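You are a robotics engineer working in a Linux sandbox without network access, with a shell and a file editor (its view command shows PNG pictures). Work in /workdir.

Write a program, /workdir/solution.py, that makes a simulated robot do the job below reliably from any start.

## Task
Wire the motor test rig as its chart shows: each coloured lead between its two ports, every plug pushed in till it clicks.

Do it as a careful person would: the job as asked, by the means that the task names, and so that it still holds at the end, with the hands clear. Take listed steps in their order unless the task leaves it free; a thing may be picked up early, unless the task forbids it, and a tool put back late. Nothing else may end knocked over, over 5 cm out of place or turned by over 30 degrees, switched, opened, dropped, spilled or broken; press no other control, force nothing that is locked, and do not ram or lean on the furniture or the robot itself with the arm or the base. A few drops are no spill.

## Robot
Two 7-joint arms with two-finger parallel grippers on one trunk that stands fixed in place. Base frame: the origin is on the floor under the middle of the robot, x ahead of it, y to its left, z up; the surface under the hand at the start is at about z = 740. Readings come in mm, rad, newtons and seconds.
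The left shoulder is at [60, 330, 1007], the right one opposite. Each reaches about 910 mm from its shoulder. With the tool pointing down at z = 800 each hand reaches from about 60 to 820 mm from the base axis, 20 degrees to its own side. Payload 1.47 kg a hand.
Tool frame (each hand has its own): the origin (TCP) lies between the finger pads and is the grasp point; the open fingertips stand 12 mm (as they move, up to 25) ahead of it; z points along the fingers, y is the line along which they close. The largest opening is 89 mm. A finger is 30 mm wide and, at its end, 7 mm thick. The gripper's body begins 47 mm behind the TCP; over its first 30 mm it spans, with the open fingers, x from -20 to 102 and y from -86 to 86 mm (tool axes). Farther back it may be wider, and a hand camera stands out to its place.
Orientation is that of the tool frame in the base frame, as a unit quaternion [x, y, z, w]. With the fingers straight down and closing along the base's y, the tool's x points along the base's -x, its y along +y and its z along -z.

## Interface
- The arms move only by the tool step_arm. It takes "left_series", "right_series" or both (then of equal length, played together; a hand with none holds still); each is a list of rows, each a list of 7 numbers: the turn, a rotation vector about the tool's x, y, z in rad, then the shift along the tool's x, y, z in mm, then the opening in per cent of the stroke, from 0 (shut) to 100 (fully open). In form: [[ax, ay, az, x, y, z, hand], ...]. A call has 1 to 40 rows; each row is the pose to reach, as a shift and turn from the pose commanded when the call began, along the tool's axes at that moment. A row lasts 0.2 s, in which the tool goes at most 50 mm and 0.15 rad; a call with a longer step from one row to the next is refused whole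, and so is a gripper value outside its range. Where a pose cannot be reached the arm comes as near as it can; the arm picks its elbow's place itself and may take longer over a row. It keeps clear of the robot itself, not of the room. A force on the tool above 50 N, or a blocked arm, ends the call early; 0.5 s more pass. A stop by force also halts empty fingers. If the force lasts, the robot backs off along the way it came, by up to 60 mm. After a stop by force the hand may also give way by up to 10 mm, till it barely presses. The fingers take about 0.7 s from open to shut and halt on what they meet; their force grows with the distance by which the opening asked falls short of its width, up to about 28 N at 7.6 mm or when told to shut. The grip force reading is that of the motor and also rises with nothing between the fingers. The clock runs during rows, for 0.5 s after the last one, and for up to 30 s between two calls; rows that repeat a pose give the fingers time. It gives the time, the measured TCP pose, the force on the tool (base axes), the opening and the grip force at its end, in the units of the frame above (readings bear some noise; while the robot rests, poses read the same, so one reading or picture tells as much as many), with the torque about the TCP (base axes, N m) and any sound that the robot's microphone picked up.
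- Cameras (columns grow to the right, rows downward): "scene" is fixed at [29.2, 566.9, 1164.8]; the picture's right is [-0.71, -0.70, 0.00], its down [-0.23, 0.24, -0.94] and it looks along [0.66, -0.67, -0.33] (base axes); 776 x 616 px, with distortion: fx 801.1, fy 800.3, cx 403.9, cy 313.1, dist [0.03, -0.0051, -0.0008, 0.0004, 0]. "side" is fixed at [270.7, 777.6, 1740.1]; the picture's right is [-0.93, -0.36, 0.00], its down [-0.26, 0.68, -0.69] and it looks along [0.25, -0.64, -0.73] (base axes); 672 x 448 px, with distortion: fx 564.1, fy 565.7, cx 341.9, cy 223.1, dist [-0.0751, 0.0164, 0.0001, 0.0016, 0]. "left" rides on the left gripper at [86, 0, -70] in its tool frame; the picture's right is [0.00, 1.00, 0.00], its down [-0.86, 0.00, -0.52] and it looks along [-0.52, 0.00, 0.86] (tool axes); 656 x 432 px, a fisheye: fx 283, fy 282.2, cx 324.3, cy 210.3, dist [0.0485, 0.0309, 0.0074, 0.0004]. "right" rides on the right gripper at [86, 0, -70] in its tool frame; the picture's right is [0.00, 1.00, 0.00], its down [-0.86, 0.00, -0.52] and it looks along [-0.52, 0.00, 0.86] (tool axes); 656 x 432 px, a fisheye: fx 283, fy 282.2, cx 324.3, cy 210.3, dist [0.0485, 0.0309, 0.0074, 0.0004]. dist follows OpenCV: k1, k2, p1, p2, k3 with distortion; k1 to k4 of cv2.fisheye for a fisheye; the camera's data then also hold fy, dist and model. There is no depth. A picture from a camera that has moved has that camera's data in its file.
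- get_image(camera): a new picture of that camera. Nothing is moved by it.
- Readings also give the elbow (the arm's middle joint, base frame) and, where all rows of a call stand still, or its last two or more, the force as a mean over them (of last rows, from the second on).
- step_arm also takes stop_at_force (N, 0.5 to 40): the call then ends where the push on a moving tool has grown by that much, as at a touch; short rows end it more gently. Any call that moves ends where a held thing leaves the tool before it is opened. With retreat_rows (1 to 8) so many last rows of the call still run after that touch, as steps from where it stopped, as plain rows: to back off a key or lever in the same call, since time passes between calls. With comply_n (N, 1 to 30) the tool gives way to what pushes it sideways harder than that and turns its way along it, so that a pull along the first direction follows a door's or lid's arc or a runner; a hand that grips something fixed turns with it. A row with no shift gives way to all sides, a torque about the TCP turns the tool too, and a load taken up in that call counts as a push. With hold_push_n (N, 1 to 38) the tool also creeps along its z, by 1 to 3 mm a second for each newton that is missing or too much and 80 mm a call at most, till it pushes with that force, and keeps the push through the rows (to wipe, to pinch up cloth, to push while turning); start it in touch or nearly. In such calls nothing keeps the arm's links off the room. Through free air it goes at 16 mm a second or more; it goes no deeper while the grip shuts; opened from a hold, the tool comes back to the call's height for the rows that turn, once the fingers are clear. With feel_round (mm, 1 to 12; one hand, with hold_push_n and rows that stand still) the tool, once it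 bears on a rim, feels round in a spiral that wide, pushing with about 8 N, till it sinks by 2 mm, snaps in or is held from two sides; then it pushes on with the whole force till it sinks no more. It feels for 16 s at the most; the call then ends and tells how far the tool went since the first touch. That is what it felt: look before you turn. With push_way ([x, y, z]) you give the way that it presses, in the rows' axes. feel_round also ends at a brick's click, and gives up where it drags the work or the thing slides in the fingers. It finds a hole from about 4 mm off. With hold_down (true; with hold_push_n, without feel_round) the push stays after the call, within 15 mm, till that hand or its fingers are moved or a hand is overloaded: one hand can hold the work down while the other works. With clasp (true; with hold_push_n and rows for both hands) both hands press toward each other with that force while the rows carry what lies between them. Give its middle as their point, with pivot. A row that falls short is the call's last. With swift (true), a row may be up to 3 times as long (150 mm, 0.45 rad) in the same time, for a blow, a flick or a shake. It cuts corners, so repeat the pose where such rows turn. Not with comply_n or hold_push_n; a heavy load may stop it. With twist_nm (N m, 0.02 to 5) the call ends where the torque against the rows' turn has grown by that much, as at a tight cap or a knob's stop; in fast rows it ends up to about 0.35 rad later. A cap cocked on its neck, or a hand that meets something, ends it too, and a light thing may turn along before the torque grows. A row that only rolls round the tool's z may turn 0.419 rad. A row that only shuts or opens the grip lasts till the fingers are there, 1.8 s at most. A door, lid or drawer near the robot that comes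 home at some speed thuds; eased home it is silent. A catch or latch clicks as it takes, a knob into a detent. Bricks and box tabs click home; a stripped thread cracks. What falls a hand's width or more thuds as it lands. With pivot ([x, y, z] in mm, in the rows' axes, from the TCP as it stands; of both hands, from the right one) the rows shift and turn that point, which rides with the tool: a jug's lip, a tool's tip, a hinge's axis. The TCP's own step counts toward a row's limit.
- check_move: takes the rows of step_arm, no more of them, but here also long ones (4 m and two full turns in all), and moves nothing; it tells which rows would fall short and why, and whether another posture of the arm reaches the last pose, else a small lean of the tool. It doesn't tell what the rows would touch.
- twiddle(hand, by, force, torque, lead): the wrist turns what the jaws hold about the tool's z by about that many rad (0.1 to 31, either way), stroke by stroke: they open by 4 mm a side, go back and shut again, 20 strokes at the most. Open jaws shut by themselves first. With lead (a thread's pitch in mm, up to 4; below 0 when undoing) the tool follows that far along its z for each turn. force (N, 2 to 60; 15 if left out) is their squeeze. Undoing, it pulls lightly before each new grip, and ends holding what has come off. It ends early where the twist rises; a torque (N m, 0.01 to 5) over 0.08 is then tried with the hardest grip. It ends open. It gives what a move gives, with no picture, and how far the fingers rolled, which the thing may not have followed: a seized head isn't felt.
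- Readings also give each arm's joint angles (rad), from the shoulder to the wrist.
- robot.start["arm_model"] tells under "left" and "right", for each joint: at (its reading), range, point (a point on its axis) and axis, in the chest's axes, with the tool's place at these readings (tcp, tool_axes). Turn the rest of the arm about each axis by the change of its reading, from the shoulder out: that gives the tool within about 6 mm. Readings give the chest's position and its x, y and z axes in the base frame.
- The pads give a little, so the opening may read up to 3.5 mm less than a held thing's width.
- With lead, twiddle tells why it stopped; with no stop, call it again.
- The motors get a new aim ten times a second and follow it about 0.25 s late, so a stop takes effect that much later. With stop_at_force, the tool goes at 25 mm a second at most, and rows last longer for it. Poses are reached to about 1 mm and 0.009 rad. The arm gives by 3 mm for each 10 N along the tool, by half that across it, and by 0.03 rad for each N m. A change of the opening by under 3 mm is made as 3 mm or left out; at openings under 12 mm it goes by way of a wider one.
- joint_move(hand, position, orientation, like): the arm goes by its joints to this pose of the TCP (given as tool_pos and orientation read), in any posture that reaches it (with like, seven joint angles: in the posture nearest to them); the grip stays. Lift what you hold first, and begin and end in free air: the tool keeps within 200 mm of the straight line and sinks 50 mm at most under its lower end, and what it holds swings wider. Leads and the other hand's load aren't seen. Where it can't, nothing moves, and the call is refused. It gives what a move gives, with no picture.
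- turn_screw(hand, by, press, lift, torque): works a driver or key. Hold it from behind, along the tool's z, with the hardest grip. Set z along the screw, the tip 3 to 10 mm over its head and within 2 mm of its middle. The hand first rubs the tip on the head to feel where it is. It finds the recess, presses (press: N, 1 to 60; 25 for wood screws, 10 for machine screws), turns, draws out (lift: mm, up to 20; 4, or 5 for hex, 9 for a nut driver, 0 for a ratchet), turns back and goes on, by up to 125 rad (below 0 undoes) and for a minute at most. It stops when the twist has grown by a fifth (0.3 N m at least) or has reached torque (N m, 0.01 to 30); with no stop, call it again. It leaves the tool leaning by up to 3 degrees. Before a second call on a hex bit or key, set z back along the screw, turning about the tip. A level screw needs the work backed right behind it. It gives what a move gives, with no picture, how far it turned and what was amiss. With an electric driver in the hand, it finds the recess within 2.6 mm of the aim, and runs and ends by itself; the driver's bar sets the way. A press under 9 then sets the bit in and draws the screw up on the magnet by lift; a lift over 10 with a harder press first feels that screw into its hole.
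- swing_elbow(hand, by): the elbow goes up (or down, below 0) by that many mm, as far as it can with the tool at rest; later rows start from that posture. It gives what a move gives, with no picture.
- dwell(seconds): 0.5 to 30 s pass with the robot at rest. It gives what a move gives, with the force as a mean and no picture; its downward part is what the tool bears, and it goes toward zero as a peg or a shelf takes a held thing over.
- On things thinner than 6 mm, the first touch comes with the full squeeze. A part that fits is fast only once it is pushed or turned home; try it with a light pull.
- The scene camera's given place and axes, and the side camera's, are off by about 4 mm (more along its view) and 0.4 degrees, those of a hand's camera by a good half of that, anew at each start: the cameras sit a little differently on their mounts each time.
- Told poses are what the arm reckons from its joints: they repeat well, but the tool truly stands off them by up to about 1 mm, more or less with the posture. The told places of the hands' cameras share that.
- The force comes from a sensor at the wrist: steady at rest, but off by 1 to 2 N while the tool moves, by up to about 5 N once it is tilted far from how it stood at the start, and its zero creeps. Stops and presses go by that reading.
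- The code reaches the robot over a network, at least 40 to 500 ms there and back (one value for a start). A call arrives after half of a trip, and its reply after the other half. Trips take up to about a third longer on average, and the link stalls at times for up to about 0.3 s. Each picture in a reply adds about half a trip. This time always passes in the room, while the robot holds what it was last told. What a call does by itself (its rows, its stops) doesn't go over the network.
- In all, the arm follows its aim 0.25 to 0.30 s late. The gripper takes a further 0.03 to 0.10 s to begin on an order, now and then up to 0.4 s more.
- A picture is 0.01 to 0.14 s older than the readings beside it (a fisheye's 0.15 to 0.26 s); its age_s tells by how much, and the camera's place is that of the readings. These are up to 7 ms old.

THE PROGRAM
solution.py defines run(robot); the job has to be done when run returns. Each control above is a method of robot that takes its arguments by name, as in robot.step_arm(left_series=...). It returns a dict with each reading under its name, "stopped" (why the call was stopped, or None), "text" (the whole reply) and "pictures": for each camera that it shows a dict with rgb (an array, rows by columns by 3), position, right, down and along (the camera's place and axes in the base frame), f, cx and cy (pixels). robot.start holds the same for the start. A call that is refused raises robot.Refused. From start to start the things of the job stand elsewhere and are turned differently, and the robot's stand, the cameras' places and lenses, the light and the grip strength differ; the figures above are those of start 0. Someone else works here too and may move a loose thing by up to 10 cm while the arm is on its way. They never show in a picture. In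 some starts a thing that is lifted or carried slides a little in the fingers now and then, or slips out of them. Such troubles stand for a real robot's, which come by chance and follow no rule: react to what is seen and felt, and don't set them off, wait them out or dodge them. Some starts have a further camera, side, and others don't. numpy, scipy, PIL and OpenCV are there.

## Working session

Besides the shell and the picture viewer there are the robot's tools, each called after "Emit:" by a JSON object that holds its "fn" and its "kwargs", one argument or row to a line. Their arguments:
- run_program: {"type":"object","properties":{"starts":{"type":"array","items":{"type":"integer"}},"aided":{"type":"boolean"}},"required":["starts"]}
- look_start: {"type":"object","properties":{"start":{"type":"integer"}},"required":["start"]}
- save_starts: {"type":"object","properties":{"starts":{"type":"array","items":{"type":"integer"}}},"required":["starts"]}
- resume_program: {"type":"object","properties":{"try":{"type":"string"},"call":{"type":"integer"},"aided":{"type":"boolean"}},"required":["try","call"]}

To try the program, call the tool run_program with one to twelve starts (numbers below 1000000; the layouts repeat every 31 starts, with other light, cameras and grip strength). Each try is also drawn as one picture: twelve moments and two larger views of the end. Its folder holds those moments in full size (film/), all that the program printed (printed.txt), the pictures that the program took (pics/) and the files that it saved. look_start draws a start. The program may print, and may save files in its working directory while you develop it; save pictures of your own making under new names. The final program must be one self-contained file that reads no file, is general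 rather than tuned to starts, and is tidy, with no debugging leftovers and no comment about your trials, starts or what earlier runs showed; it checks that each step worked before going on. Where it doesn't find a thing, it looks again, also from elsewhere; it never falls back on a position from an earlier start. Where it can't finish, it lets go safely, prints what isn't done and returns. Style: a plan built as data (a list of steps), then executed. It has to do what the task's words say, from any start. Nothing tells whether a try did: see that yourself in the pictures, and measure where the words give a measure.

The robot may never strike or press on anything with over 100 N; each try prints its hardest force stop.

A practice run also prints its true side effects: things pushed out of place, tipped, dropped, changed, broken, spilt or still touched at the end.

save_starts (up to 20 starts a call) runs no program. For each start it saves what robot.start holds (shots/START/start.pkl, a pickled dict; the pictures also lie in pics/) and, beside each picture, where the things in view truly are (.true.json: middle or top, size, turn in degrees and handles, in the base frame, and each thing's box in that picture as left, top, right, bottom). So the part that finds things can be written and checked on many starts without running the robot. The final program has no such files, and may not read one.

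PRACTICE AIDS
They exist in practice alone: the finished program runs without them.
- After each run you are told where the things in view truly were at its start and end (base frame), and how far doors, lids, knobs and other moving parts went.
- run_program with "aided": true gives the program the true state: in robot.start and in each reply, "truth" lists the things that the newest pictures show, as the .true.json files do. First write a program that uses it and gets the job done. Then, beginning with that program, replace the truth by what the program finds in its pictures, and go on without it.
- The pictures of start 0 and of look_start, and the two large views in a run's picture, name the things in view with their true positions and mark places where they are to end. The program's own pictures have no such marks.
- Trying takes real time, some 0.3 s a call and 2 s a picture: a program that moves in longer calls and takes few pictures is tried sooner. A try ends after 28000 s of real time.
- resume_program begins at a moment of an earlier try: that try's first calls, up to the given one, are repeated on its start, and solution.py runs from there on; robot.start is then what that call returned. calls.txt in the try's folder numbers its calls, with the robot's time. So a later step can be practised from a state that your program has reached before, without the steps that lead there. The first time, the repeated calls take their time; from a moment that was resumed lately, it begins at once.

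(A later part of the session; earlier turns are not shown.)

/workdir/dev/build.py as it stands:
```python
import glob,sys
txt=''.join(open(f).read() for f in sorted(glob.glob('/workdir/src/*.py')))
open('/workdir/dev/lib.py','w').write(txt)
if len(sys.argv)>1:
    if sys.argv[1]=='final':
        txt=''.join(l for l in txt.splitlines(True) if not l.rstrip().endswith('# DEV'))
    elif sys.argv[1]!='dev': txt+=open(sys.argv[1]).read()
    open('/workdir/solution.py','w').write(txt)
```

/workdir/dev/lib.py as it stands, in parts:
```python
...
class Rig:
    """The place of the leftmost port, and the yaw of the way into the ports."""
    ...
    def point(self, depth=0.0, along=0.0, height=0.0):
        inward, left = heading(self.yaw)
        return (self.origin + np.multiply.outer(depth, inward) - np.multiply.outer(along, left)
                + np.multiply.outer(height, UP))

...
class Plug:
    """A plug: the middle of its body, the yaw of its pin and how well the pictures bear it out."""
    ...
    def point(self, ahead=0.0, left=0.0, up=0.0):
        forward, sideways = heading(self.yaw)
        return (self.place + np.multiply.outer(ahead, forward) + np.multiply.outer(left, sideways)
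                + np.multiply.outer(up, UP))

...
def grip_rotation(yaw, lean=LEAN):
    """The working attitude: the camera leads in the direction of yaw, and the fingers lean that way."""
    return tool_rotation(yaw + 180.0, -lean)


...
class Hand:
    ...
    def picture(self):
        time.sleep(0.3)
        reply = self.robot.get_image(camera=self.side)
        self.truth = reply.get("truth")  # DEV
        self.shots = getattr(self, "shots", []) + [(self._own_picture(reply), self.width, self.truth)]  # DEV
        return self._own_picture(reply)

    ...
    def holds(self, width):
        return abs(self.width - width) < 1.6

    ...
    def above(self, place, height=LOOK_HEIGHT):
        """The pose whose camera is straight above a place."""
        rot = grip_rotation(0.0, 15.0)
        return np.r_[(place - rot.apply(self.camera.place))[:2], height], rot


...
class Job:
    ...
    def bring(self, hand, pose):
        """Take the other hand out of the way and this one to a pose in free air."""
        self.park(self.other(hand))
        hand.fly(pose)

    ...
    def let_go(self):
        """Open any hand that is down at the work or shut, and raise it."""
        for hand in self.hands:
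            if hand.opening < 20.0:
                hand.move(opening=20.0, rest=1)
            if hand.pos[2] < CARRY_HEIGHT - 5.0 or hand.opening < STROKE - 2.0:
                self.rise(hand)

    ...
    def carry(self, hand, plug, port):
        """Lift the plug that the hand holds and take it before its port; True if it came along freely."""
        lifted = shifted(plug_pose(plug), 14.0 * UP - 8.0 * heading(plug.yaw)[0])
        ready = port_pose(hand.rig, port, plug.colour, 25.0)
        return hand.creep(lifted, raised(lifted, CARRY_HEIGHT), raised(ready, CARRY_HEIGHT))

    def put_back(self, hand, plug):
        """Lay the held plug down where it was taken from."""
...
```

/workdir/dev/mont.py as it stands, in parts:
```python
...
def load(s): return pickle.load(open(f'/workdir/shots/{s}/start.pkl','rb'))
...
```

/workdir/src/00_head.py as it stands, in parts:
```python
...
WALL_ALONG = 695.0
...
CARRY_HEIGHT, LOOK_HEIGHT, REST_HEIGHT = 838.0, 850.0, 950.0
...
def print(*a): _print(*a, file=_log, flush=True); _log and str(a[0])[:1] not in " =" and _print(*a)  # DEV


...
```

```bash
cd /workdir; cat src/35_cord.py; cat src/30_plug.py
```

```text
# ---------------------------------------------------------------- cords
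def trace_cord(views, plug, length):
    """Points 4 mm apart on the middle line of the cord that leaves a plug, as far as it can be followed."""
    turns = np.radians(span(-24, 24, 6))
    paths, bearings, scores = plug.point(BOOT_END)[None, None], np.radians([plug.yaw + 180.0]), np.zeros(1)
    for count in range(1, int(length / 4) + 1):
        bearings = (bearings[:, None] + turns).ravel()
        forward = np.stack([np.cos(bearings), np.sin(bearings), 0 * bearings], -1)
        points = np.repeat(paths[:, -1], len(turns), axis=0) + 4.0 * forward
        points[:, 2] = max(TABLE + CORD_RADIUS, LYING - 0.5 * count)
        samples = points[:, None] + np.cross(UP, forward)[:, None] * np.array([-1.5, 0.0, 1.5])[:, None]
        shown = colours_at(views, samples, [plug.colour])[0][plug.colour].mean(1)
        scores = (scores[:, None] - 2.0 * turns ** 2).ravel() + shown
        order = np.argsort(-scores)
        cells = np.round(np.c_[points[order, :2] / 1.5, bearings[order] / 0.15])
        keep = order[np.sort(np.unique(cells, axis=0, return_index=True)[1])[:150]]
        paths = np.concatenate([paths[keep // len(turns)], points[keep, None]], axis=1)
        bearings, scores = bearings[keep], scores[keep]
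    shown = colours_at(views, paths[0], [plug.colour])[0][plug.colour]
    path = paths[0, :np.argmax(np.cumsum(shown - 0.2)) + 1]
    path[1:-1] = (path[:-2] + 2 * path[1:-1] + path[2:]) / 4
    return path


def distances(points, others):
    return np.linalg.norm(points[:, None, :2] - others[:, :2], axis=-1)


def hanging_loop(rig, ports):
    """Where a lead will roughly hang once it is plugged in."""
    first, last = PORT_ALONG[list(ports)]
    turn = np.radians(span(0, 180, 3))
    depth = 0.45 * np.sqrt(max(CORD_LENGTH ** 2 - (last - first) ** 2, 0.0))
    return rig.point(BOOT_END - BODY_HALF - depth * np.sin(turn), (first + last - (last - first) * np.cos(turn)) / 2, 0 * turn)


def too_short(rig, ports, port):
    """Whether a lead between two ports would go taut if a hand took its middle along to a third one."""
    anchors = rig.point(BOOT_END - BODY_HALF, PORT_ALONG[list(ports)])
    return np.linalg.norm(anchors - rig.point(-65.0, PORT_ALONG[port]), axis=1).sum() > CORD_LENGTH - 40.0


def runs_under(view, plug, colours):
    """Whether a cord of one of these colours lies across a plug's own cord, close behind the plug."""
    cord = trace_cord([view], plug, 100.0)[1:]
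    shown, _ = colours_at([view], np.vstack([cord, (cord[1:] + cord[:-1]) / 2, plug.place]), colours)
    return any(values[:-1].max(initial=0.0) > 0.45 for values in shown.values())


def best_order(views, rig, chart, plugs):
    """The order of the leads in which the fewest are dragged along, hemmed in or covered by those before them."""
    bodies, lines, shown = {}, {}, {}
    for colour in COLOURS:
        bodies[colour] = [plug.point(span(-20, 14, 4)) for plug in plugs[colour]]
        cords = [trace_cord(views, plug, CORD_LENGTH / 2) for plug in plugs[colour]]
        lines[colour] = np.vstack(bodies[colour] + cords + [np.full((1, 3), 1e4 * (1 + len(lines)))])
        values = colours_at(views, lines[colour], [colour])[0][colour]
        shown[colour] = values / max(np.median(values), 0.1)
    harm = {}
    for first, later in itertools.permutations(COLOURS, 2):
        gaps = distances(lines[first], lines[later])
        crossings = np.argwhere((gaps < 3.0) & (gaps == ndimage.minimum_filter(gaps, 7)))
        beneath = any(shown[first][one] < shown[later][other] for one, other in crossings)
        hemmed_in = sum(distances(body, lines[later]).min() < 19.0 for body in bodies[first])
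        loop = hanging_loop(rig, chart[first])[:, :2].astype(np.float32)
        inside = [max(cv2.pointPolygonTest(loop, point[:2], True) for point in body) for body in bodies[later]]
        covered = sum(ramp(depth, -30.0, -12.0) for depth in inside)
        harm[first, later] = 3.0 * beneath + hemmed_in + covered
        if harm[first, later] > 0.5: print("  harm", first, later, beneath, hemmed_in, round(covered, 1))  # DEV
    return min(itertools.permutations(COLOURS), key=lambda order: sum(map(harm.get, itertools.combinations(order, 2))))


def side_room(view, plug):
    """How far the table is bare on both sides of a plug's middle line, where the fingers go."""
    ahead, left = grid(span(-24, 9, 3), np.r_[span(-30, -10, 0.5), span(10, 30, 0.5)]).T
    taken = lookup(view.seen - view.maps["thing"], view.pixels(plug.point(ahead, left))) < 0.45
    return np.r_[abs(left[taken]), 30.0].min()


def clearance(view, bare, plug, own):
    """A function that tells how far points round a plug are from where a view's map of bare table is low.

    The lines in own, each given with its radius, count as bare."""
    cell, low = 1.5, plug.place[:2] - (330.0, 270.0)
    xs, ys = low[0] + span(0, 450, cell), low[1] + span(0, 540, cell)
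    taken = bare(view.pixels(grid(xs, ys, [TABLE + 2 * CORD_RADIUS]))) < 0.45
    taken = taken.reshape(len(xs), len(ys)).astype(np.uint8)
    for line, radius in own:
        corners = np.round((line[:, 1::-1] - low[::-1]) / cell).astype(np.int32)
        cv2.polylines(taken, [corners], False, 0, int(2 * (radius + 3.0) / cell))
    taken = cv2.morphologyEx(taken, cv2.MORPH_OPEN, np.ones((2, 2), np.uint8))
    gaps = cell * np.minimum(cv2.distanceTransform(1 - taken, cv2.DIST_L2, 3), 40.0 / cell)
    return lambda points: 40.0 - lookup(40.0 - gaps, (points[..., 1::-1] - low[::-1]) / cell)


def off_colours(view, plug, colours):
    """A function that tells how far points round a plug are from the leads of these colours."""
    ends = [(plug.point(np.array(ends)), BOOT_RADIUS - 2.0) for ends in ((BOOT_END, -BODY_HALF), (BODY_HALF, 26.0))]
    shown = sum((view.maps[colour] for colour in colours), 0.0 * view.seen)
    return clearance(view, lambda pixels: 0.85 - lookup(shown, pixels), plug, ends)


def surroundings(view, plug, cord):
    """Two functions that tell how far points are from anything but a plug and its cord.

    The second is the stricter: it counts what the view does not show, and other cords that run close beside this one."""
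    lead = [(plug.point(span(BOOT_END, 26, 5)), BODY_RADIUS), (cord, CORD_RADIUS)]
    off_things = clearance(view, lambda pixels: 1.0 - lookup(view.maps["thing"], pixels), plug, lead)
    off_unseen = clearance(view, lambda pixels: lookup(view.seen - view.maps["thing"], pixels), plug, lead)
    off_others = off_colours(view, plug, set(COLOURS) - {plug.colour})
    return off_things, lambda points: np.minimum(off_others(points), off_unseen(points))


def finger_room(gaps, others, spot, yaw):
    """How far the table is bare on both sides of a spot, all along the fingers; others are points to keep off as well."""
    axes = np.array(heading(yaw))
    offsets = grid(span(-FINGER_HALF - 3, FINGER_HALF + 3, 3), span(-30, 30, 1))
    taken = np.vstack([offsets[gaps(spot + offsets @ axes) < 1.0], (others - spot) @ axes.T, [(0.0, 30.0)]])
    return abs(taken[abs(taken[:, 0]) < FINGER_HALF + 4, 1]).min()


def dragged(plug, spot, length, shifts):
    """Where a plug ends and which way it points, for each shift of a spot this far along its cord.

    A short piece of cord carries the plug along stiffly; a longer one first straightens and then tows it."""
    boot, nose = (np.tile(plug.point(ahead), (len(shifts), 1)) for ahead in (BOOT_END, 4.0))
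    if length < 20.0:
        return plug.place + shifts, unit(nose - boot)
    for share in np.linspace(0.05, 1.0, 20):
        leash = spot + share * shifts - boot
        boot = boot + leash * np.maximum(1.0 - length / np.linalg.norm(leash, axis=1, keepdims=True), 0.0)
        nose = boot + (4.0 - BOOT_END) * unit(nose - boot)
    return boot - BOOT_END * unit(nose - boot), unit(nose - boot)


# ---------------------------------------------------------------- plugs
@dataclass
class Plug:
    """A plug: the middle of its body, the yaw of its pin and how well the pictures bear it out."""
    colour: str
    place: np.ndarray
    yaw: float
    match: float = 0.0
    room: float = np.inf

    def point(self, ahead=0.0, left=0.0, up=0.0):
        forward, sideways = heading(self.yaw)
        return (self.place + np.multiply.outer(ahead, forward) + np.multiply.outer(left, sideways)
                + np.multiply.outer(up, UP))

    def __str__(self):
        return "%s plug at (%.0f, %.0f) y%.0f m%.2f" % (self.colour, *self.place[:2], self.yaw, self.match)  # DEV
        return "%s plug at (%.0f, %.0f)" % (self.colour, *self.place[:2])


def outline(origin, rays, place, axis, colour, blur):
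    """How much of each ray meets a plug's body, boot and pin, and how far along the axis it passes."""
    cosine = rays @ axis
    sine = np.sqrt(np.maximum(1 - cosine ** 2, 1e-6))
    offset = origin - place
    across = abs(rays @ np.cross(offset, axis)) / sine
    along = (offset @ axis - cosine * (rays @ offset)) / sine ** 2

    def cylinder(radius, first, last):
        reach = np.sqrt(np.maximum(radius ** 2 - across ** 2, 0.0)) * abs(cosine) / sine
        depth = np.minimum(radius - across, np.minimum(along + reach - first, last - along + reach) * sine)
        return ramp(depth, -blur, blur)

    body = cylinder(BODY_RADIUS, -BODY_HALF, BODY_HALF)
    boot = cylinder(BOOT_RADIUS, BOOT_END, -BODY_HALF)
    pin = cylinder(PIN_RADIUS[colour], BODY_HALF, BODY_HALF + PIN_LENGTH[colour])
    boot, pin = np.where(cosine > 0, boot, boot * (1 - body)), np.where(cosine > 0, pin * (1 - body), pin)
    return body * (1 - boot) * (1 - pin), boot, pin, along, across


def plug_match(views, rig, plug):
    """A function that tells how well a plug of this colour near this place agrees with the views (1 at best)."""
    patches, least = [], 1.0
    for view in views:
        rays = view.lens.rays @ view.axes
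        way = plug.place - view.origin
        distance = np.linalg.norm(way)
        near = (rays @ (way / distance) > np.cos(34.0 / distance)) & (view.seen > 0)
        ground = view.origin + rays[near] * ((TABLE - view.origin[2]) / np.minimum(rays[near][:, 2:], -1e-3))
        near[near] = rig.off_boxes(ground, 1.0)
        if near.sum() > 0.3 * np.pi * (34.0 / distance * view.lens.focal[0]) ** 2:
            own, black = view.maps[plug.colour][near], view.maps["black"][near]
            other = np.maximum.reduce([view.maps[name][near] for name in COLOURS if name not in (plug.colour, "black")])
            patches.append((view.origin, rays[near], own, black, other, 1.2 * distance / view.lens.focal[0]))
            least += 200.0 * (view.lens.focal[0] / distance) ** 2

    def match(place, axis):
        gain = size = 0.0
        for origin, rays, own, black, other, blur in patches:
            body, boot, pin, along, across = outline(origin, rays, place, axis, plug.colour, blur)
            rim = (ramp(across, 10.0, 9.0) * ramp(along, BOOT_END - 1, BOOT_END + 2) * ramp(along, 32.0, 30.0)
                   * (1 - body - boot - pin))
            gain += (body * (2 * own + 0.7 * other - 1) + boot * (2 * black + 0.7 * other - 1) - rim * own).sum()
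            if plug.colour == "black":
                gain -= (pin * own).sum() * 0.3
            else:
                gain -= ((boot + pin) * own).sum()
            size += (body + boot).sum()
        return gain / max(size, least)

    return match


def fit_plug(views, rig, guess):
    match = plug_match(views, rig, guess)
    x, y, yaw = climb(lambda p: match(np.array([p[0], p[1], guess.place[2]]), heading(p[2])[0]),
                      (*guess.place[:2], guess.yaw), (1.5, 1.5, 4))
    place = np.array([x, y, guess.place[2]])
    return Plug(guess.colour, place, wrap(yaw), match(place, heading(yaw)[0]))


def plug_in_port(view, rig, port, colour):
    """The plug that stands in a port as a view from above shows it, or None."""
    home = Plug(colour, rig.point(-BODY_HALF, PORT_ALONG[port]), rig.yaw)
    match, inward = plug_match([view], rig, home), heading(rig.yaw)[0]
    places = home.point(*grid(span(-12, 3, 1.5), (-2, 0, 2)).T)
    plug = fit_plug([view], rig, Plug(colour, max(places, key=lambda place: match(place, inward)), rig.yaw))
    depth, along, _ = rig.local(plug.place)
    print("  port", port, plug, "gap %.1f side %.1f" % (-BODY_HALF - depth, along - PORT_ALONG[port]))  # DEV
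    inside = depth > -BODY_HALF - PIN_LENGTH[colour] and abs(along - PORT_ALONG[port]) < 5.0
    return plug if plug.match > 0.25 and inside and abs(wrap(plug.yaw - rig.yaw)) < 15.0 else None


def find_plugs(views, rig, colour):
    """The plugs of this colour that lie on the table, the surest first."""
    xs, ys = rig.origin[0] + span(-440, 30, 1.5), rig.origin[1] - span(-165, WALL_ALONG - 30, 1.5)
    points = grid(xs, ys, [LYING])
    found, _ = colours_at(views, points, [colour])
    plan = (found[colour] * rig.off_boxes(points, 5.0)).reshape(len(xs), len(ys)).astype(np.float32)
    thick = cv2.GaussianBlur(cv2.erode(cv2.GaussianBlur(plan, (0, 0), 0.8), np.ones((3, 3), np.uint8)), (0, 0), 3.0)
    peaks = np.argwhere((thick == ndimage.maximum_filter(thick, 13)) & (thick > 0.25))
    peaks = sorted(peaks, key=lambda peak: -thick[tuple(peak)])[:8]

    body, flanks = grid(span(-11, 11, 3.7), (-3.5, 0, 3.5)), grid(span(-10, 10, 5), (-10, 10))
    boot, waist, front = grid((-21, -18), (-1.5, 1.5)), grid((-23, -20), (-7.5, 7.5)), grid((20, 24, 33, 37), (-4, 0, 4))
    cord = grid((-29, -33, -37), [0])
    marks = np.vstack([body, flanks, boot, waist, front, cord])
    own = np.concatenate([np.full(len(part), weight / len(part)) for part, weight in (
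        (body, 1.0), (flanks, -0.5), (boot, 0.0 if colour == "black" else -0.3), (waist, -0.3), (front, -0.6), (cord, 0.3))])
    dark = np.concatenate([np.zeros(len(body) + len(flanks)), np.full(len(boot), 0.3 / len(boot)),
                           np.zeros(len(waist) + len(front) + len(cord))])
    plugs = []
    for row, column in peaks:
        places = grid(xs[row] + span(-8, 8, 2), ys[column] + span(-8, 8, 2), [LYING])
        yaws = span(0, 352, 8)
        offsets = np.array([Plug(colour, np.zeros(3), yaw).point(*marks.T) for yaw in yaws])
        found, _ = colours_at(views, places[:, None, None] + offsets, {colour, "black"})
        score = found[colour] @ own + found["black"] @ dark
        place, yaw = np.unravel_index(score.argmax(), score.shape)
        if score.max() > 0.4:
            plugs.append(fit_plug(views, rig, Plug(colour, places[place], yaws[yaw])))
    kept = []
    for plug in sorted(plugs, key=lambda plug: -plug.match):
        possible = rig.off_boxes(plug.point(np.array([BOOT_END, BODY_HALF + PIN_LENGTH[colour]])), -4.0).all()
        if plug.match > 0.15 and possible and not any(overlap(plug, other) for other in kept):
            kept.append(plug)
    return kept


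def plug_edges(colour):
    """Points on the edges that a plug shows from above and ahead, and the way across the edge at each."""
    radius, tip = PIN_RADIUS[colour], BODY_HALF + PIN_LENGTH[colour]
    edges = []
    for ahead, size, turns in ((BODY_HALF, BODY_RADIUS, (7, 20, 40, 60, 120, 135)), (BODY_HALF, radius, (15, 40)),
                               (-BODY_HALF, BODY_RADIUS, (7, 20, 40, 50, 60)), (BOOT_END, BOOT_RADIUS, (15, 40, 55))):
        edges += [(ahead, size * s, size * c, -0.8 * c, 0.5 * s, 0.6 * c) for c, s, _ in (heading(turn)[0] for turn in turns)]
    for size, places in ((radius, np.linspace(BODY_HALF + 5, tip - radius, 3)), (BODY_RADIUS, (10, 13)), (BOOT_RADIUS, (-23, -20))):
        edges += [(ahead, size, 0, 0, 1, 0) for ahead in places]
    for c, s, _ in (heading(turn)[0] for turn in (7, 20, 45)):
        edges.append((tip - radius + 0.85 * radius * c, radius * s, -0.5 * radius * c, 0.85 * c, s, -0.5 * c))
    edges = np.vstack([edges, np.multiply(edges, (1, -1, 1, 1, -1, 1))])
    return edges[:, :3], unit(edges[:, 3:])


def held_place(ahead, droop):
    """How far a held body's middle lies ahead of the TCP and above it, if its nose was tipped down on the table."""
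    tilt = np.radians(droop)
    return GRIP_BACK + ahead, -GRIP_DROP + BODY_HALF * abs(np.sin(tilt)) - BODY_RADIUS * (1 - np.cos(tilt))


def find_hold(view, tcp, yaw, colour):
    """How much farther ahead than planned a plug sits between the fingers, and how far its nose is tipped down."""
    grey = np.minimum(view.ratio, 2.0).mean(-1, keepdims=True)
    vivid = grey + 5.0 * (np.minimum(view.ratio, 2.0) - grey)
    points, across = plug_edges(colour)
    ahead, left, droop = grid(span(-14, 8, 0.5), span(-0.6, 0.6, 0.3), span(-24, 36, 1)).T[..., None]
    (x, z), cosine, sine = held_place(ahead, droop), np.cos(np.radians(droop)), np.sin(np.radians(droop))
    # The edges of a plug's round ends blur inward, so that it looks farther from the camera than it is.
    x, z = x - 0.8, z - 4.0
    sides = []
    for u, v, w in ((points + 0.5 * across).T, (points - 0.5 * across).T):
        places = Plug(colour, tcp, yaw).point(x + u * cosine + w * sine, left + v, z + w * cosine - u * sine)
        sides.append(lookup(vivid, view.pixels(places)))
    best = np.tanh(np.linalg.norm(sides[0] - sides[1], axis=-1)).mean(-1).argmax()
    print("  raw", ahead[best, 0], droop[best, 0])  # DEV
    return ahead[best, 0], 0.0 if -5.5 < droop[best, 0] < 3.5 else droop[best, 0]


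def overlap(one, other):
    marks = span(-12, 12, 4)
    return np.linalg.norm(one.point(marks)[:, None] - other.point(marks), axis=-1).min() < 7.0
```

```bash
cd /workdir; grep -n -E "^    t6(5[0-9]|6[0-9]|7[0-9]) |tug" runs/031_start35/log.txt | tail -32 | cut -c1-230; cat dev/inject1.py; ls dev/*.py | tr '\n' ' '
```

```text
253:  tug at 112 open 19 move [-180.   30.] gap 36 pass 40 cost 97 to yellow plug at (457, 86) y-5 m0.00
336:  tug at 8 open 18 move [-40.  10.] gap 28 pass 21 cost -67 to black plug at (624, -122) y-1 m0.00
446:  tug at 104 open 14 move [ 0. 80.] gap 0 pass 10 cost 941 to black plug at (641, -160) y-58 m0.00
466:  tug at 80 open 21 move [-120.   90.] gap 33 pass 14 cost 62 to black plug at (573, -90) y-38 m0.00
490:  tug at 72 open 20 move [-90.  90.] gap 32 pass 17 cost 278 to black plug at (584, -91) y-41 m0.00
507:  tug at 72 open 20 move [-70.  90.] gap 33 pass 14 cost 29 to black plug at (586, -89) y-44 m0.00
524:  tug at 32 open 14 move [-70.  70.] gap 28 pass 16 cost 26 to black plug at (588, -95) y-41 m0.00
546:  tug at 8 open 21 move [-50.  50.] gap 27 pass 22 cost 291 to black plug at (604, -82) y-20 m0.00
559:    t652 r [520.1 -79.5 849.7] y0 w88.8 F[ 0.6 -0.5  0.3] q[-0.   0.7] gap100  
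563:  tug at 8 open 20 move [-10.  30.] gap 27 pass 23 cost 125 to black plug at (618, -76) y-19 m0.00
564:    t655 r [598.1 -96.  850. ] y-20 w88.8 F[ 0.2 -0.7  0.3] q[0.  0.8] gap111  
565:    t656 r [597.7 -96.6 829.7] y-20 w12.8 F[ 0.4 -0.2  0.3] q[0.  0.8] gap114  
566:    t658 r [597.7 -96.5 780.2] y-20 w12.8 F[ 0.2 -0.6  0.6] q[0.  0.8] gap121  
567:    t659 r [597.6 -96.6 780.3] y-20 w20.8 F[ 0.2 -0.6  0.4] q[0.  0.8] gap121  
568:    t662 r [598.  -96.4 764.7] y-20 w20.8 F[-0.3 -0.6  1.2] q[0.  0.8] gap123  the force on the tool changed by as much as was asked; the commanded pose now lies on the 
569:    t663 r [598.1 -95.7 764.5] y-20 w7.6 F[-0.3 -0.7  0.2] q[0.  0.8] gap124  
570:    t664 r [597.9 -95.8 779.2] y-20 w7.6 F[ 0.3 -0.7 -0.1] q[0.  0.8] gap121  
571:    t667 r [587.8 -65.6 768.9] y-20 w7.6 F[ 0.4 -0.9  0. ] q[0.  0.8] gap136  
572:    t668 r [587.6 -65.7 768.7] y-20 w20.0 F[-0.1 -1.  -0.1] q[0.  0.8] gap136  
573:    t670 r [590.7 -71.7 842.4] y-22 w19.6 F[ 19.2  -1.2 -15.2] q[0.  0.8] gap124  
574:    t671 r [592.  -74.3 848. ] y-22 w39.6 F[ 22.9  -2.7 -19.3] q[-0.   0.9] gap123  
575:    t673 r [579.5 -79.4 851.4] y-13 w75.2 F[1.  0.6 2.4] q[-0.   0.8] gap118  the force on the tool passed its limit at 73 N (the readings are from after the stop); th {'stops so far': '1, the hardest at 73 N'}
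577:    t674 r [534.7 -74.1 850.1] y0 w38.0 F[ 0.3 -0.2  0.3] q[-0.   0.7] gap103  {'stops so far': '1, the hardest at 73 N'}
580:    t676 r [ 551.2 -105.8  850.3] y0 w38.0 F[ 0.6 -0.4  0.1] q[-0.   0.6] gap93  {'stops so far': '1, the hardest at 73 N'}
584:  tug at 32 open 21 move [-20.   0.] gap 40 pass 17 cost 160 to black plug at (615, -103) y2 m0.00
585:    t678 r [ 579.6 -102.3  850.2] y-8 w38.0 F[ 0.8 -0.5  0. ] q[0.  0.6] gap104  {'stops so far': '1, the hardest at 73 N'}
624:  tug at 104 open 19 move [-20.  30.] gap 35 pass 32 cost 236 to black plug at (612, -103) y-23 m0.00


_enter, _study, _boot, _press = Job.enter, Job.study, Job.press_by_boot, Hand.press
_count = {"enter": 0, "soft": False}
def enter(self, hand, port, colour):
    _count["enter"] += 1
    n = _count["enter"]
    _count["soft"] = n in (1, 5, 8, 11)
    if n in (2, 7):
        hand.move(port_pose(hand.rig, port, colour, 8.0), step=12.0)
        return False
    return _enter(self, hand, port, colour)
def study(self):
    _study(self)
    self.loose["black"] = []
    self.loose["red"] = []
def boot(self, hand, port, colour, gap):
    if _count["soft"]:
        _count["soft"] = False
        print("  skipped boot")
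        return
    _boot(self, hand, port, colour, gap)
def press(self, force, line=None):
    _press(self, min(force, 10.0) if _count["soft"] else force, line)
Job.enter, Job.study, Job.press_by_boot, Hand.press = enter, study, boot, press
dev/a1.py dev/a2.py dev/a3.py dev/a4.py dev/a5.py dev/a6.py dev/a7.py dev/arm.py dev/b1.py dev/b10.py dev/b11.py dev/b2.py dev/b3.py dev/b4.py dev/b5.py dev/b6.py dev/b7.py dev/b8.py dev/b9.py dev/build.py dev/c1.py dev/d1.py dev/d2.py dev/d3.py dev/d4.py dev/d5.py dev/d6.py dev/d7.py dev/e90.py dev/e91.py dev/e92.py dev/e93.py dev/e94.py dev/e95.py dev/ed.py dev/f1.py dev/f2.py dev/f3.py dev/f4.py dev/f5.py dev/geo.py dev/inject1.py dev/inject2.py dev/keep_017.py dev/keep_023.py dev/keep_031.py dev/keep_solution.py dev/kin.py dev/lib.py dev/lib_old.py dev/mont.py dev/sh.py dev/show.py dev/t1.py dev/tr.py dev/v.py dev/x1.py dev/x2.py dev/x3.py 
```

```bash
cd /workdir; sed -n 198,212p runs/031_start46/calls.txt; grep -n -B14 -A6 -m1 -i "force on\|above 50\|blocked" runs/031_start46/log.txt | cut -c1-230; cat src/20_rig.py | head -40
```

```text
198 343.3 s joint_move
199 345.1 s step_arm
200 346.9 s step_arm
201 348.3 s step_arm
202 351.0 s step_arm
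203 352.9 s step_arm
204 353.7 s get_image
205 356.3 s step_arm
206 360.8 s step_arm
207 363.1 s step_arm
208 364.9 s step_arm
209 367.1 s joint_move
210 367.8 s get_image
211 371.2 s joint_move
212 372.9 s step_arm
41-  harm black white False 0 1.0
42-  harm white black False 0 2.0
43-  harm white blue False 0 1.8
44-  harm blue black False 0 0.6
45-  ('yellow', 'black', 'blue', 'white', 'red')
46-== wire ['yellow', 3]
47-    t45 r [ 499.8 -295.7  949.7] y-0 w88.8 F[-0.3 -0.2 -0.1] q[-0.1  0.1] gap31  
48-    t48 l [515.3 133.3 850.4] y0 w88.8 F[-0.1  0.3  0.1] q[0.  0.6] gap999  
49-  see ['yellow plug at (592, 75) y-3 m0.70 r30', 'yellow plug at (596, 131) y-4 m0.70 r30'] unseen 0
50-  next yellow plug at (596, 131) y-4 m0.70 r30 l5 port 0 
51-    t51 l [583.4 131.5 849.7] y-4 w88.8 F[ 0.   0.3 -0.1] q[0.  0.4] gap999  
52-    t53 l [583.3 131.9 829.6] y-4 w12.4 F[0.1 0.4 0. ] q[0.  0.4] gap999  
53-    t54 l [583.6 131.8 782.2] y-4 w12.4 F[-0.2  0.1  0.4] q[-0.   0.4] gap999  
54-    t56 l [583.6 131.8 782.3] y-4 w24.4 F[-0.3  0.3 -0.1] q[-0.   0.4] gap999  
55:    t59 l [583.6 131.3 767.1] y-4 w24.4 F[-0.1  0.2  0.3] q[-0.   0.4] gap999  the force on the tool changed by as much as was asked; the commanded pose now lies on the 
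56-    t60 l [583.5 131.2 767.1] y-4 w12.4 F[0.3 0.1 0.1] q[-0.   0.4] gap999  
57-    t64 l [575.4 132.4 837.9] y-4 w12.4 F[ 0.2  0.2 -0.3] q[0.  0.4] gap999  
58-    t66 l [639.3 204.2 838.1] y-0 w12.4 F[0.  0.2 0.1] q[-0.   0.3] gap999  
59-  raw 0.5 0.0
60-  hold 0.5 0.0
61-    t69 l [656.2 204.6 800. ] y-0 w12.4 F[ 0.1  0.4 -0.1] q[-0.   0.3] gap999  
# ---------------------------------------------------------------- the rig and its chart
@dataclass
class Rig:
    """The place of the leftmost port, and the yaw of the way into the ports."""
    origin: np.ndarray
    yaw: float

    def point(self, depth=0.0, along=0.0, height=0.0):
        inward, left = heading(self.yaw)
        return (self.origin + np.multiply.outer(depth, inward) - np.multiply.outer(along, left)
                + np.multiply.outer(height, UP))

    def local(self, points):
        inward, left = heading(self.yaw)
        return (points - self.origin) @ np.array([inward, -left, UP]).T

    def off_boxes(self, points, margin):
        depth, along, _ = np.moveaxis(self.local(points), -1, 0)
        return (depth < -margin) | (along < BOXES[0][0] - 30.0) | (along > BOXES[-1][1] + 30.0)


def find_boxes(views):
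    """The rig's rough place from the colours of its boxes, or None."""
    marks = []
    for first, last, colour in BOXES:
        for along in np.linspace(first + 6, last - 6, 4):
            marks += [((0, along, -32), "thing", 1), ((-9, along, -PORT_HEIGHT), "thing", -1)]
            if colour:
                marks += [((0, along, height), colour, 1) for height in (-8, 8)]
        if colour:
            marks += [((0, along, height), colour, -1) for along in (first - 7, last + 7) for height in (-8, 8)]
    local, signs = np.array([m[0] for m in marks], float), np.array([m[2] for m in marks])
    names = np.array([m[1] for m in marks])

    def match(places, yaw):
        points = Rig(np.array([0.0, 0.0, TABLE + PORT_HEIGHT]), yaw).point(*local.T) + places[:, None]
        found, _ = colours_at(views, points, set(names))
        return sum((found[name] * signs)[:, names == name].sum(1) for name in found) / (signs > 0).sum()

    places = grid(span(600, 800, 5), span(0, 380, 5), [0])
```

```bash
cd /workdir; cat > dev/g1.py <<'EOF'


def work(job):
    import pickle
    rig = Rig(np.array([705.0, 205.0, 778.0]), 0.0)
    job.rig = job.left.rig = job.right.rig = rig
    wall = job.right.chain.wall = rig.point(along=WALL_ALONG)[1]
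    job.left.rest = np.array([500.0, 330.0, REST_HEIGHT]), grip_rotation(0.0)
    job.right.rest = np.array([500.0, max(wall + 195.0, -360.0), REST_HEIGHT]), grip_rotation(0.0)
    job.standing = {0: "yellow", 1: "yellow", 5: "white", 9: "white", 7: "blue", 8: "blue"}
    job.right.picture()
    job.let_go()
    job.right.picture()
    job.bring(job.right, job.right.above(np.array([600.0, -100, 746])))
    job.right.picture()
EOF
python dev/build.py /workdir/dev/g1.py; grep -n "arm_model" -r src | head
```

```text
src/40_arm.py:42:        model = start["arm_model"][side]
```

Emit:
{"fn": "resume_program", "kwargs": {
  "try": "031_start35",
  "call": 458,
  "aided": true
}}

```text
start 35: the program crashed; ended at 668 s after 0 calls; force stops 0; side effects: rig black lead is still touched; picture: runs/032_start35/film.png
truly, at the start (base frame, mm): yellow lead middle [535.0, 44.0, 743.0]; yellow plug middle [637.0, 89.0, 746.0], turned -81.0 degrees; yellow plug middle [646.0, 33.0, 746.0], turned -81.0 degrees; red lead middle [496.0, 215.0, 743.0]; red plug middle [606.0, 219.0, 746.0], turned -103.0 degrees; red plug middle [594.0, 164.0, 746.0], turned -103.0 degrees; black lead middle [555.0, -146.0, 743.0]; black plug middle [664.0, -133.0, 746.0], turned -98.0 degrees; black plug middle [656.0, -188.0, 746.0], turned -98.0 degrees; blue lead middle [460.0, -245.0, 743.0]; blue plug middle [570.0, -222.0, 746.0], turned -93.0 degrees; blue plug middle [567.0, -278.0, 746.0], turned -93.0 degrees; white lead middle [479.0, -36.0, 743.0]; white plug middle [586.0, -13.0, 746.0], turned -92.0 degrees; white plug middle [584.0, -69.0, 746.0], turned -92.0 degrees; saddle middle [512.0, 415.0, 769.0], turned -90.0 degrees
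truly, at the end (base frame, mm): yellow lead middle [587.0, 175.0, 760.0]; yellow plug middle [693.0, 205.0, 778.0], turned -90.0 degrees; yellow plug middle [693.0, 138.0, 778.0], turned -90.0 degrees; red lead middle [588.0, 43.0, 761.0]; red plug middle [691.0, 95.0, 778.0], turned -90.0 degrees; red plug middle [691.0, -8.0, 778.0], turned -90.0 degrees; black lead middle [584.0, -17.0, 761.0]; black plug middle [691.0, 51.0, 778.0], turned -88.0 degrees; black plug middle [617.0, -77.0, 746.0], turned -100.0 degrees; blue lead middle [587.0, -184.0, 760.0]; blue plug middle [693.0, -155.0, 778.0], turned -90.0 degrees; blue plug middle [693.0, -212.0, 778.0], turned -90.0 degrees; white lead middle [607.0, -124.0, 769.0]; white plug middle [691.0, -52.0, 778.0], turned -91.0 degrees; white plug middle [690.0, -255.0, 778.0], turned -93.0 degrees; saddle middle [512.0, 415.0, 769.0], turned -90.0 degrees
Traceback (most recent call last):
  File "solution.py", line 1519, in run
    job = Job(robot)
  File "solution.py", line 963, in __init__
    self.left, self.right = self.hands = Hand(robot, "left"), Hand(robot, "right")
                                         ~~~~^^^^^^^^^^^^^^^
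  File "solution.py", line 797, in __init__
    self.first_picture = self._own_picture(robot.start)
                         ~~~~~~~~~~~~~~~~~^^^^^^^^^^^^^
  File "solution.py", line 818, in _own_picture
    return dict(reply["pictures"][self.side], tool_pos=self.pos, opening=self.width)
                ~~~~~~~~~~~~~~~~~^^^^^^^^^^^
KeyError: 'left'
```

```bash
cd /workdir; cat dev/inject2.py | head -50; ls shots | head -40 | tr '\n' ' '
```

```text
_gap, _count = finger_gap, [0]
def finger_gap(rig, pose):
    return _gap(rig, pose) - 10.0
0 1 10 11 12 13 14 15 16 17 18 19 2 20 21 22 23 24 25 26 27 28 29 3 30 31 32 33 4 5 6 7 8 9 
```

```bash
cd /workdir; cat > dev/resume_head.py <<'EOF'


_run = run
def run(robot):
    import pickle
    old = pickle.load(open("/workdir/shots/4/start.pkl", "rb"))
    start = dict(robot.start)
    start.setdefault("arm_model", old["arm_model"])
    start.setdefault("chest position", old["chest position"])
    start["pictures"] = {side: robot.get_image(camera=side)["pictures"][side] for side in ("left", "right")}
    robot.start = start
    return _run(robot)
EOF
cat dev/g1.py dev/resume_head.py > /tmp/g.py; python dev/build.py /tmp/g.py
```

```text
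(no output)
```

Emit:
{"fn": "resume_program", "kwargs": {
  "try": "031_start35",
  "call": 458,
  "aided": true
}}

```text
start 35: the program crashed; ended at 681 s after 10 calls; force stops 0; side effects: none; picture: runs/033_start35/film.png
truly, at the start (base frame, mm): yellow lead middle [535.0, 44.0, 743.0]; yellow plug middle [637.0, 89.0, 746.0], turned -81.0 degrees; yellow plug middle [646.0, 33.0, 746.0], turned -81.0 degrees; red lead middle [496.0, 215.0, 743.0]; red plug middle [606.0, 219.0, 746.0], turned -103.0 degrees; red plug middle [594.0, 164.0, 746.0], turned -103.0 degrees; black lead middle [555.0, -146.0, 743.0]; black plug middle [664.0, -133.0, 746.0], turned -98.0 degrees; black plug middle [656.0, -188.0, 746.0], turned -98.0 degrees; blue lead middle [460.0, -245.0, 743.0]; blue plug middle [570.0, -222.0, 746.0], turned -93.0 degrees; blue plug middle [567.0, -278.0, 746.0], turned -93.0 degrees; white lead middle [479.0, -36.0, 743.0]; white plug middle [586.0, -13.0, 746.0], turned -92.0 degrees; white plug middle [584.0, -69.0, 746.0], turned -92.0 degrees; saddle middle [512.0, 415.0, 769.0], turned -90.0 degrees
truly, at the end (base frame, mm): yellow lead middle [587.0, 175.0, 760.0]; yellow plug middle [693.0, 205.0, 778.0], turned -90.0 degrees; yellow plug middle [693.0, 138.0, 778.0], turned -90.0 degrees; red lead middle [588.0, 43.0, 761.0]; red plug middle [691.0, 95.0, 778.0], turned -90.0 degrees; red plug middle [691.0, -8.0, 778.0], turned -90.0 degrees; black lead middle [586.0, -25.0, 772.0]; black plug middle [691.0, 51.0, 778.0], turned -88.0 degrees; black plug middle [620.0, -83.0, 746.0], turned -102.0 degrees; blue lead middle [587.0, -184.0, 760.0]; blue plug middle [693.0, -155.0, 778.0],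 turned -90.0 degrees; blue plug middle [693.0, -212.0, 778.0], turned -90.0 degrees; white lead middle [602.0, -131.0, 780.0]; white plug middle [690.0, -51.0, 779.0], turned -93.0 degrees; white plug middle [690.0, -255.0, 778.0], turned -93.0 degrees; saddle middle [512.0, 415.0, 769.0], turned -90.0 degrees
Clings [ 3.  -1.5 -1.4]
Traceback (most recent call last):
  File "solution.py", line 1564, in run
    return _run(robot)
  File "solution.py", line 1524, in run
    pickle.dump({h.side: (h.camera.axes, h.camera.told, h.camera.place, h.shots) for h in job.hands}, open("shots.pkl", "wb"))  # DEV
                                                                        ^^^^^^^
AttributeError: 'Hand' object has no attribute 'shots'
```

```bash
cd /workdir; cut -c1-200 runs/033_start35/log.txt; ls runs/033_start35/pics runs/033_start35/film
```

```text
    t668 l [500.2 329.6 949.5] y-0 w88.8 F[-0.6 -0.3  0. ] q[-0.  0.] gap999  
    t668 r [587.6 -65.8 768.7] y-20 w20.0 F[-0.1 -1.  -0.1] q[0.  0.8] gap999  
    t672 r [587.5 -67.4 818.3] y-21 w19.6 F[ 3.  -1.5 -1.4] q[0.  0.8] gap130  the force on the tool changed by as much as was asked; the commanded pose now lies on the 
Clings [ 3.  -1.5 -1.4]
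    t674 r [609.  -74.5 798.1] y-20 w16.4 F[-0.2 -1.   0.1] q[0.  0.8] gap132  
    t677 r [606.6 -74.1 849.7] y-20 w16.8 F[ 0.2 -0.5  0.1] q[0.  0.8] gap125  
    t678 r [606.  -74.4 857.8] y-20 w88.4 F[ 0.3 -0.6  0.1] q[0.  0.8] gap124  
    t680 r [ 534.9 -100.9  849.8] y-0 w88.4 F[-0.2 -0.4 -0.3] q[-0.   0.7] gap94  
runs/033_start35/film:
00_667s.png
01_667s.png
02_667s.png
03_667s.png
04_667s.png
05_667s.png
06_681s.png
07_681s.png
08_681s.png
09_681s.png
10_681s.png
11_681s.png

runs/033_start35/pics:
511_left.json
511_left.png
512_right.json
512_right.png
513_right.json
513_right.png
518_right.json
518_right.png
520_right.json
520_right.png
```

View /workdir/runs/033_start35/film.png

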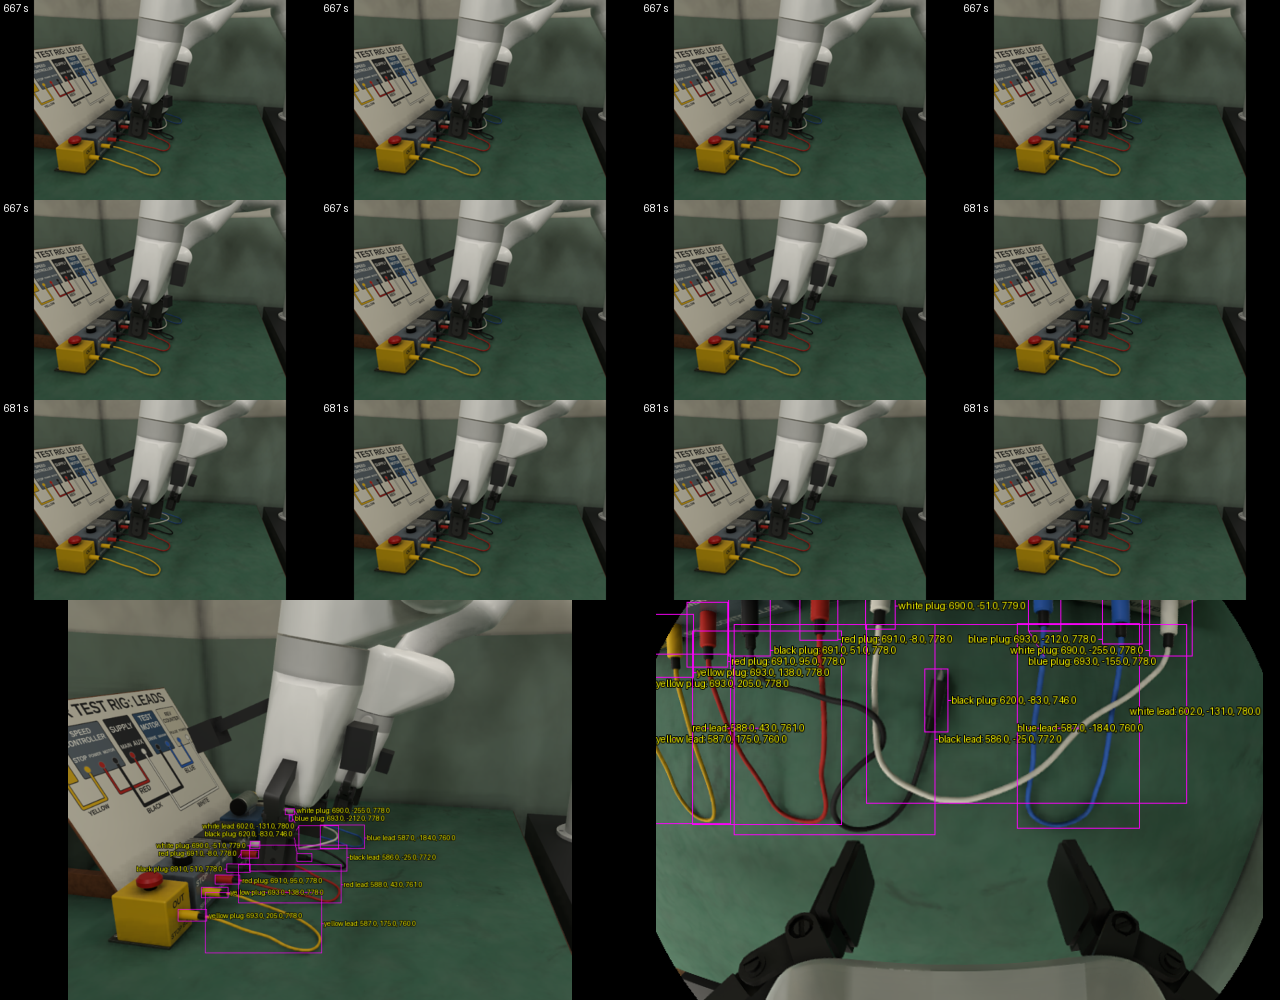

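```bash
cd /workdir; grep -n -E "^    t3(4[0-9]|5[0-9]|6[0-9]) |next white" runs/031_start46/log.txt | cut -c1-200 | head -20; grep -n -E "^==" runs/031_start46/log.txt | head -12
```

```text
247:    t340 r [500.4 -41.  850. ] y0 w88.8 F[-0.4 -0.1 -0.5] q[0.  0.9] gap114  
249:  next white plug at (584, -34) y26 m0.70 r30 r17 port 9 
250:    t343 r [572.5 -38.9 850. ] y26 w88.8 F[ 0.   0.2 -0.2] q[0.  0.1] gap126  
251:    t345 r [572.8 -38.8 830.2] y26 w12.4 F[ 0.  -0.1 -0.5] q[0.  0.1] gap131  
252:    t347 r [573.  -38.5 782.7] y26 w12.4 F[-0.1  0.   0. ] q[0.  0.1] gap141  
253:    t348 r [572.6 -38.6 782.2] y26 w23.6 F[ 0.1 -0.1 -0.1] q[0.  0.1] gap141  
254:    t351 r [573.  -38.4 766.8] y26 w23.6 F[0.  0.1 0.6] q[0.  0.1] gap145  
255:    t353 r [573.2 -38.3 766.8] y26 w12.4 F[ 0.2 -0.2  2.3] q[0.  0.1] gap145  
256:    t356 r [565.7 -42.5 838.2] y26 w12.4 F[-0.1 -0.1 -0.4] q[0.  0.1] gap125  
257:    t361 r [ 641.1 -190.1  835.7] y3 w12.4 F[ 1.5  8.5 -1.9] q[-0.1  0.1] gap84  the force on the tool passed its limit at 54 N (the readings are from after the stop); th {'stops so far': '1, the 
259:    t363 r [ 641.4 -187.   836. ] y3 w20.0 F[-0.1  0.  -0.3] q[-0.1  0.1] gap85  {'stops so far': '1, the hardest at 54 N'}
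260:    t365 r [ 641.9 -194.2  843.2] y3 w88.8 F[-0.1  0.2 -0.3] q[-0.1  0.1] gap83  {'stops so far': '1, the hardest at 54 N'}
261:    t367 r [476.7  10.3 849.6] y0 w88.8 F[-0.1  0.1 -0.1] q[-0.  1.] gap138  {'stops so far': '1, the hardest at 54 N'}
263:  next white plug at (564, 14) y63 m0.73 r30 r19 port 5 
295:  next white plug at (654, -168) y-20 m0.42 r7 r23 port 9 unable
298:  next white plug at (659, -173) y-7 m0.75 r16 r24 port 9 unable
314:  next white plug at (623, -199) y-48 m0.79 r10 r25 port 9 
333:  next white plug at (587, -61) y-16 m0.49 r10 r27 port 9 
336:  next white plug at (588, -61) y-17 m0.47 r10 r28 port 9 
352:  next white plug at (503, -80) y-60 m0.76 r30 r29 port 9 
3:== find_rig []
4:== survey ['left']
12:== survey ['right']
20:== study []
46:== wire ['yellow', 3]
113:== wire ['black', 3]
180:== wire ['blue', 3]
246:== wire ['white', 3]
381:== wire ['red', 3]
450:== inspect []
466:== withdraw []
```

```bash
cd /workdir; cat > dev/g2.py <<'EOF'


def work(job):
    rig = Rig(np.array([705.0, 205.0, 778.0]), 0.0)
    job.rig = job.left.rig = job.right.rig = rig
    wall = job.right.chain.wall = rig.point(along=WALL_ALONG)[1]
    job.left.rest = np.array([500.0, 330.0, REST_HEIGHT]), grip_rotation(0.0)
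    job.right.rest = np.array([500.0, max(wall + 195.0, -360.0), REST_HEIGHT]), grip_rotation(0.0)
    job.standing = {0: "yellow", 1: "yellow", 2: "black", 4: "black", 7: "blue", 8: "blue"}
    job.left.picture()
    hand = job.right
    hand.opening = 0.0
    plug = Plug("white", np.array([584.0, -34.0, 746.0]), 26.0)
    ok = job.carry(hand, plug, 9)
    print("carried", ok, hand.holds(12.0))
    hand.picture()
    job.put_back(hand, plug)
    job.bring(hand, hand.above(np.array([600.0, -60, 746])))
    hand.picture()
EOF
cat dev/g2.py dev/resume_head.py > /tmp/g.py; python dev/build.py /tmp/g.py
```

```text
(no output)
```

Emit:
{"fn": "resume_program", "kwargs": {
  "try": "031_start46",
  "call": 204,
  "aided": true
}}

```text
start 46: the program ran to its end; ended at 388 s after 12 calls; force stops 0; side effects: none; picture: runs/034_start46/film.png
truly, at the start (base frame, mm): yellow lead middle [488.0, 111.0, 743.0]; yellow plug middle [598.0, 131.0, 746.0], turned -94.0 degrees; yellow plug middle [594.0, 75.0, 746.0], turned -94.0 degrees; red lead middle [501.0, 219.0, 743.0]; red plug middle [610.0, 225.0, 746.0], turned -102.0 degrees; red plug middle [599.0, 170.0, 746.0], turned -102.0 degrees; black lead middle [435.0, -139.0, 743.0]; black plug middle [533.0, -91.0, 746.0], turned -79.0 degrees; black plug middle [544.0, -146.0, 746.0], turned -79.0 degrees; blue lead middle [504.0, -276.0, 743.0]; blue plug middle [599.0, -218.0, 746.0], turned -73.0 degrees; blue plug middle [616.0, -271.0, 746.0], turned -73.0 degrees; white lead middle [475.0, -56.0, 743.0]; white plug middle [559.0, 15.0, 746.0], turned -65.0 degrees; white plug middle [583.0, -36.0, 746.0], turned -65.0 degrees; saddle middle [512.0, 415.0, 769.0], turned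 -90.0 degrees
truly, at the end (base frame, mm): yellow lead middle [586.0, 173.0, 762.0]; yellow plug middle [693.0, 205.0, 778.0], turned -90.0 degrees; yellow plug middle [693.0, 138.0, 778.0], turned -90.0 degrees; red lead middle [501.0, 219.0, 743.0]; red plug middle [610.0, 225.0, 746.0], turned -102.0 degrees; red plug middle [599.0, 170.0, 746.0], turned -102.0 degrees; black lead middle [599.0, -56.0, 766.0]; black plug middle [690.0, 51.0, 778.0], turned -88.0 degrees; black plug middle [691.0, -111.0, 778.0], turned -90.0 degrees; blue lead middle [587.0, -180.0, 760.0]; blue plug middle [693.0, -155.0, 778.0], turned -90.0 degrees; blue plug middle [693.0, -212.0, 778.0], turned -90.0 degrees; white lead middle [496.0, -84.0, 743.0]; white plug middle [561.0, 13.0, 746.0], turned -40.0 degrees; white plug middle [583.0, -35.0, 746.0], turned -49.0 degrees; saddle middle [512.0, 415.0, 769.0], turned -90.0 degrees
carried False True
```

```bash
cd /workdir; cut -c1-170 runs/034_start46/log.txt; python dev/build.py dev
```

```text
    t354 l [500.5 329.7 950.1] y-0 w88.8 F[-0.1  0.1  0.4] q[-0.  0.] gap999  
    t354 r [573.  -38.4 766.9] y26 w12.4 F[ 0.4 -0.1  2.3] q[0.  0.1] gap999  
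    t365 r [ 610.  -159.5  837.1] y11 w12.4 F[ 1.   2.7 -1.2] q[-0.1  0.1] gap91  the force on the tool changed by as much as was asked; the commanded pose now lies on th
carried False True
    t374 r [572.7 -40.6 786.6] y26 w12.4 F[-0.1  0.1 -0.3] q[0.  0.1] gap137  
    t377 r [572.3 -40.6 767.3] y26 w12.4 F[ 0.  -0.1 -0.2] q[0.  0.1] gap141  
    t379 r [572.3 -40.6 767.5] y26 w20.0 F[-0.2  0.  -0.4] q[0.  0.1] gap141  
    t383 r [570.3 -39.9 849.2] y26 w20.0 F[-0.3  0.  -0.4] q[0.  0.1] gap123  
    t384 r [570.8 -39.9 857.5] y26 w88.8 F[-0.4 -0.1 -0.3] q[0.  0.1] gap122  
    t386 r [534.6 -60.4 850. ] y0 w88.8 F[-0.1  0.1 -0.2] q[-0.   0.8] gap112  
```

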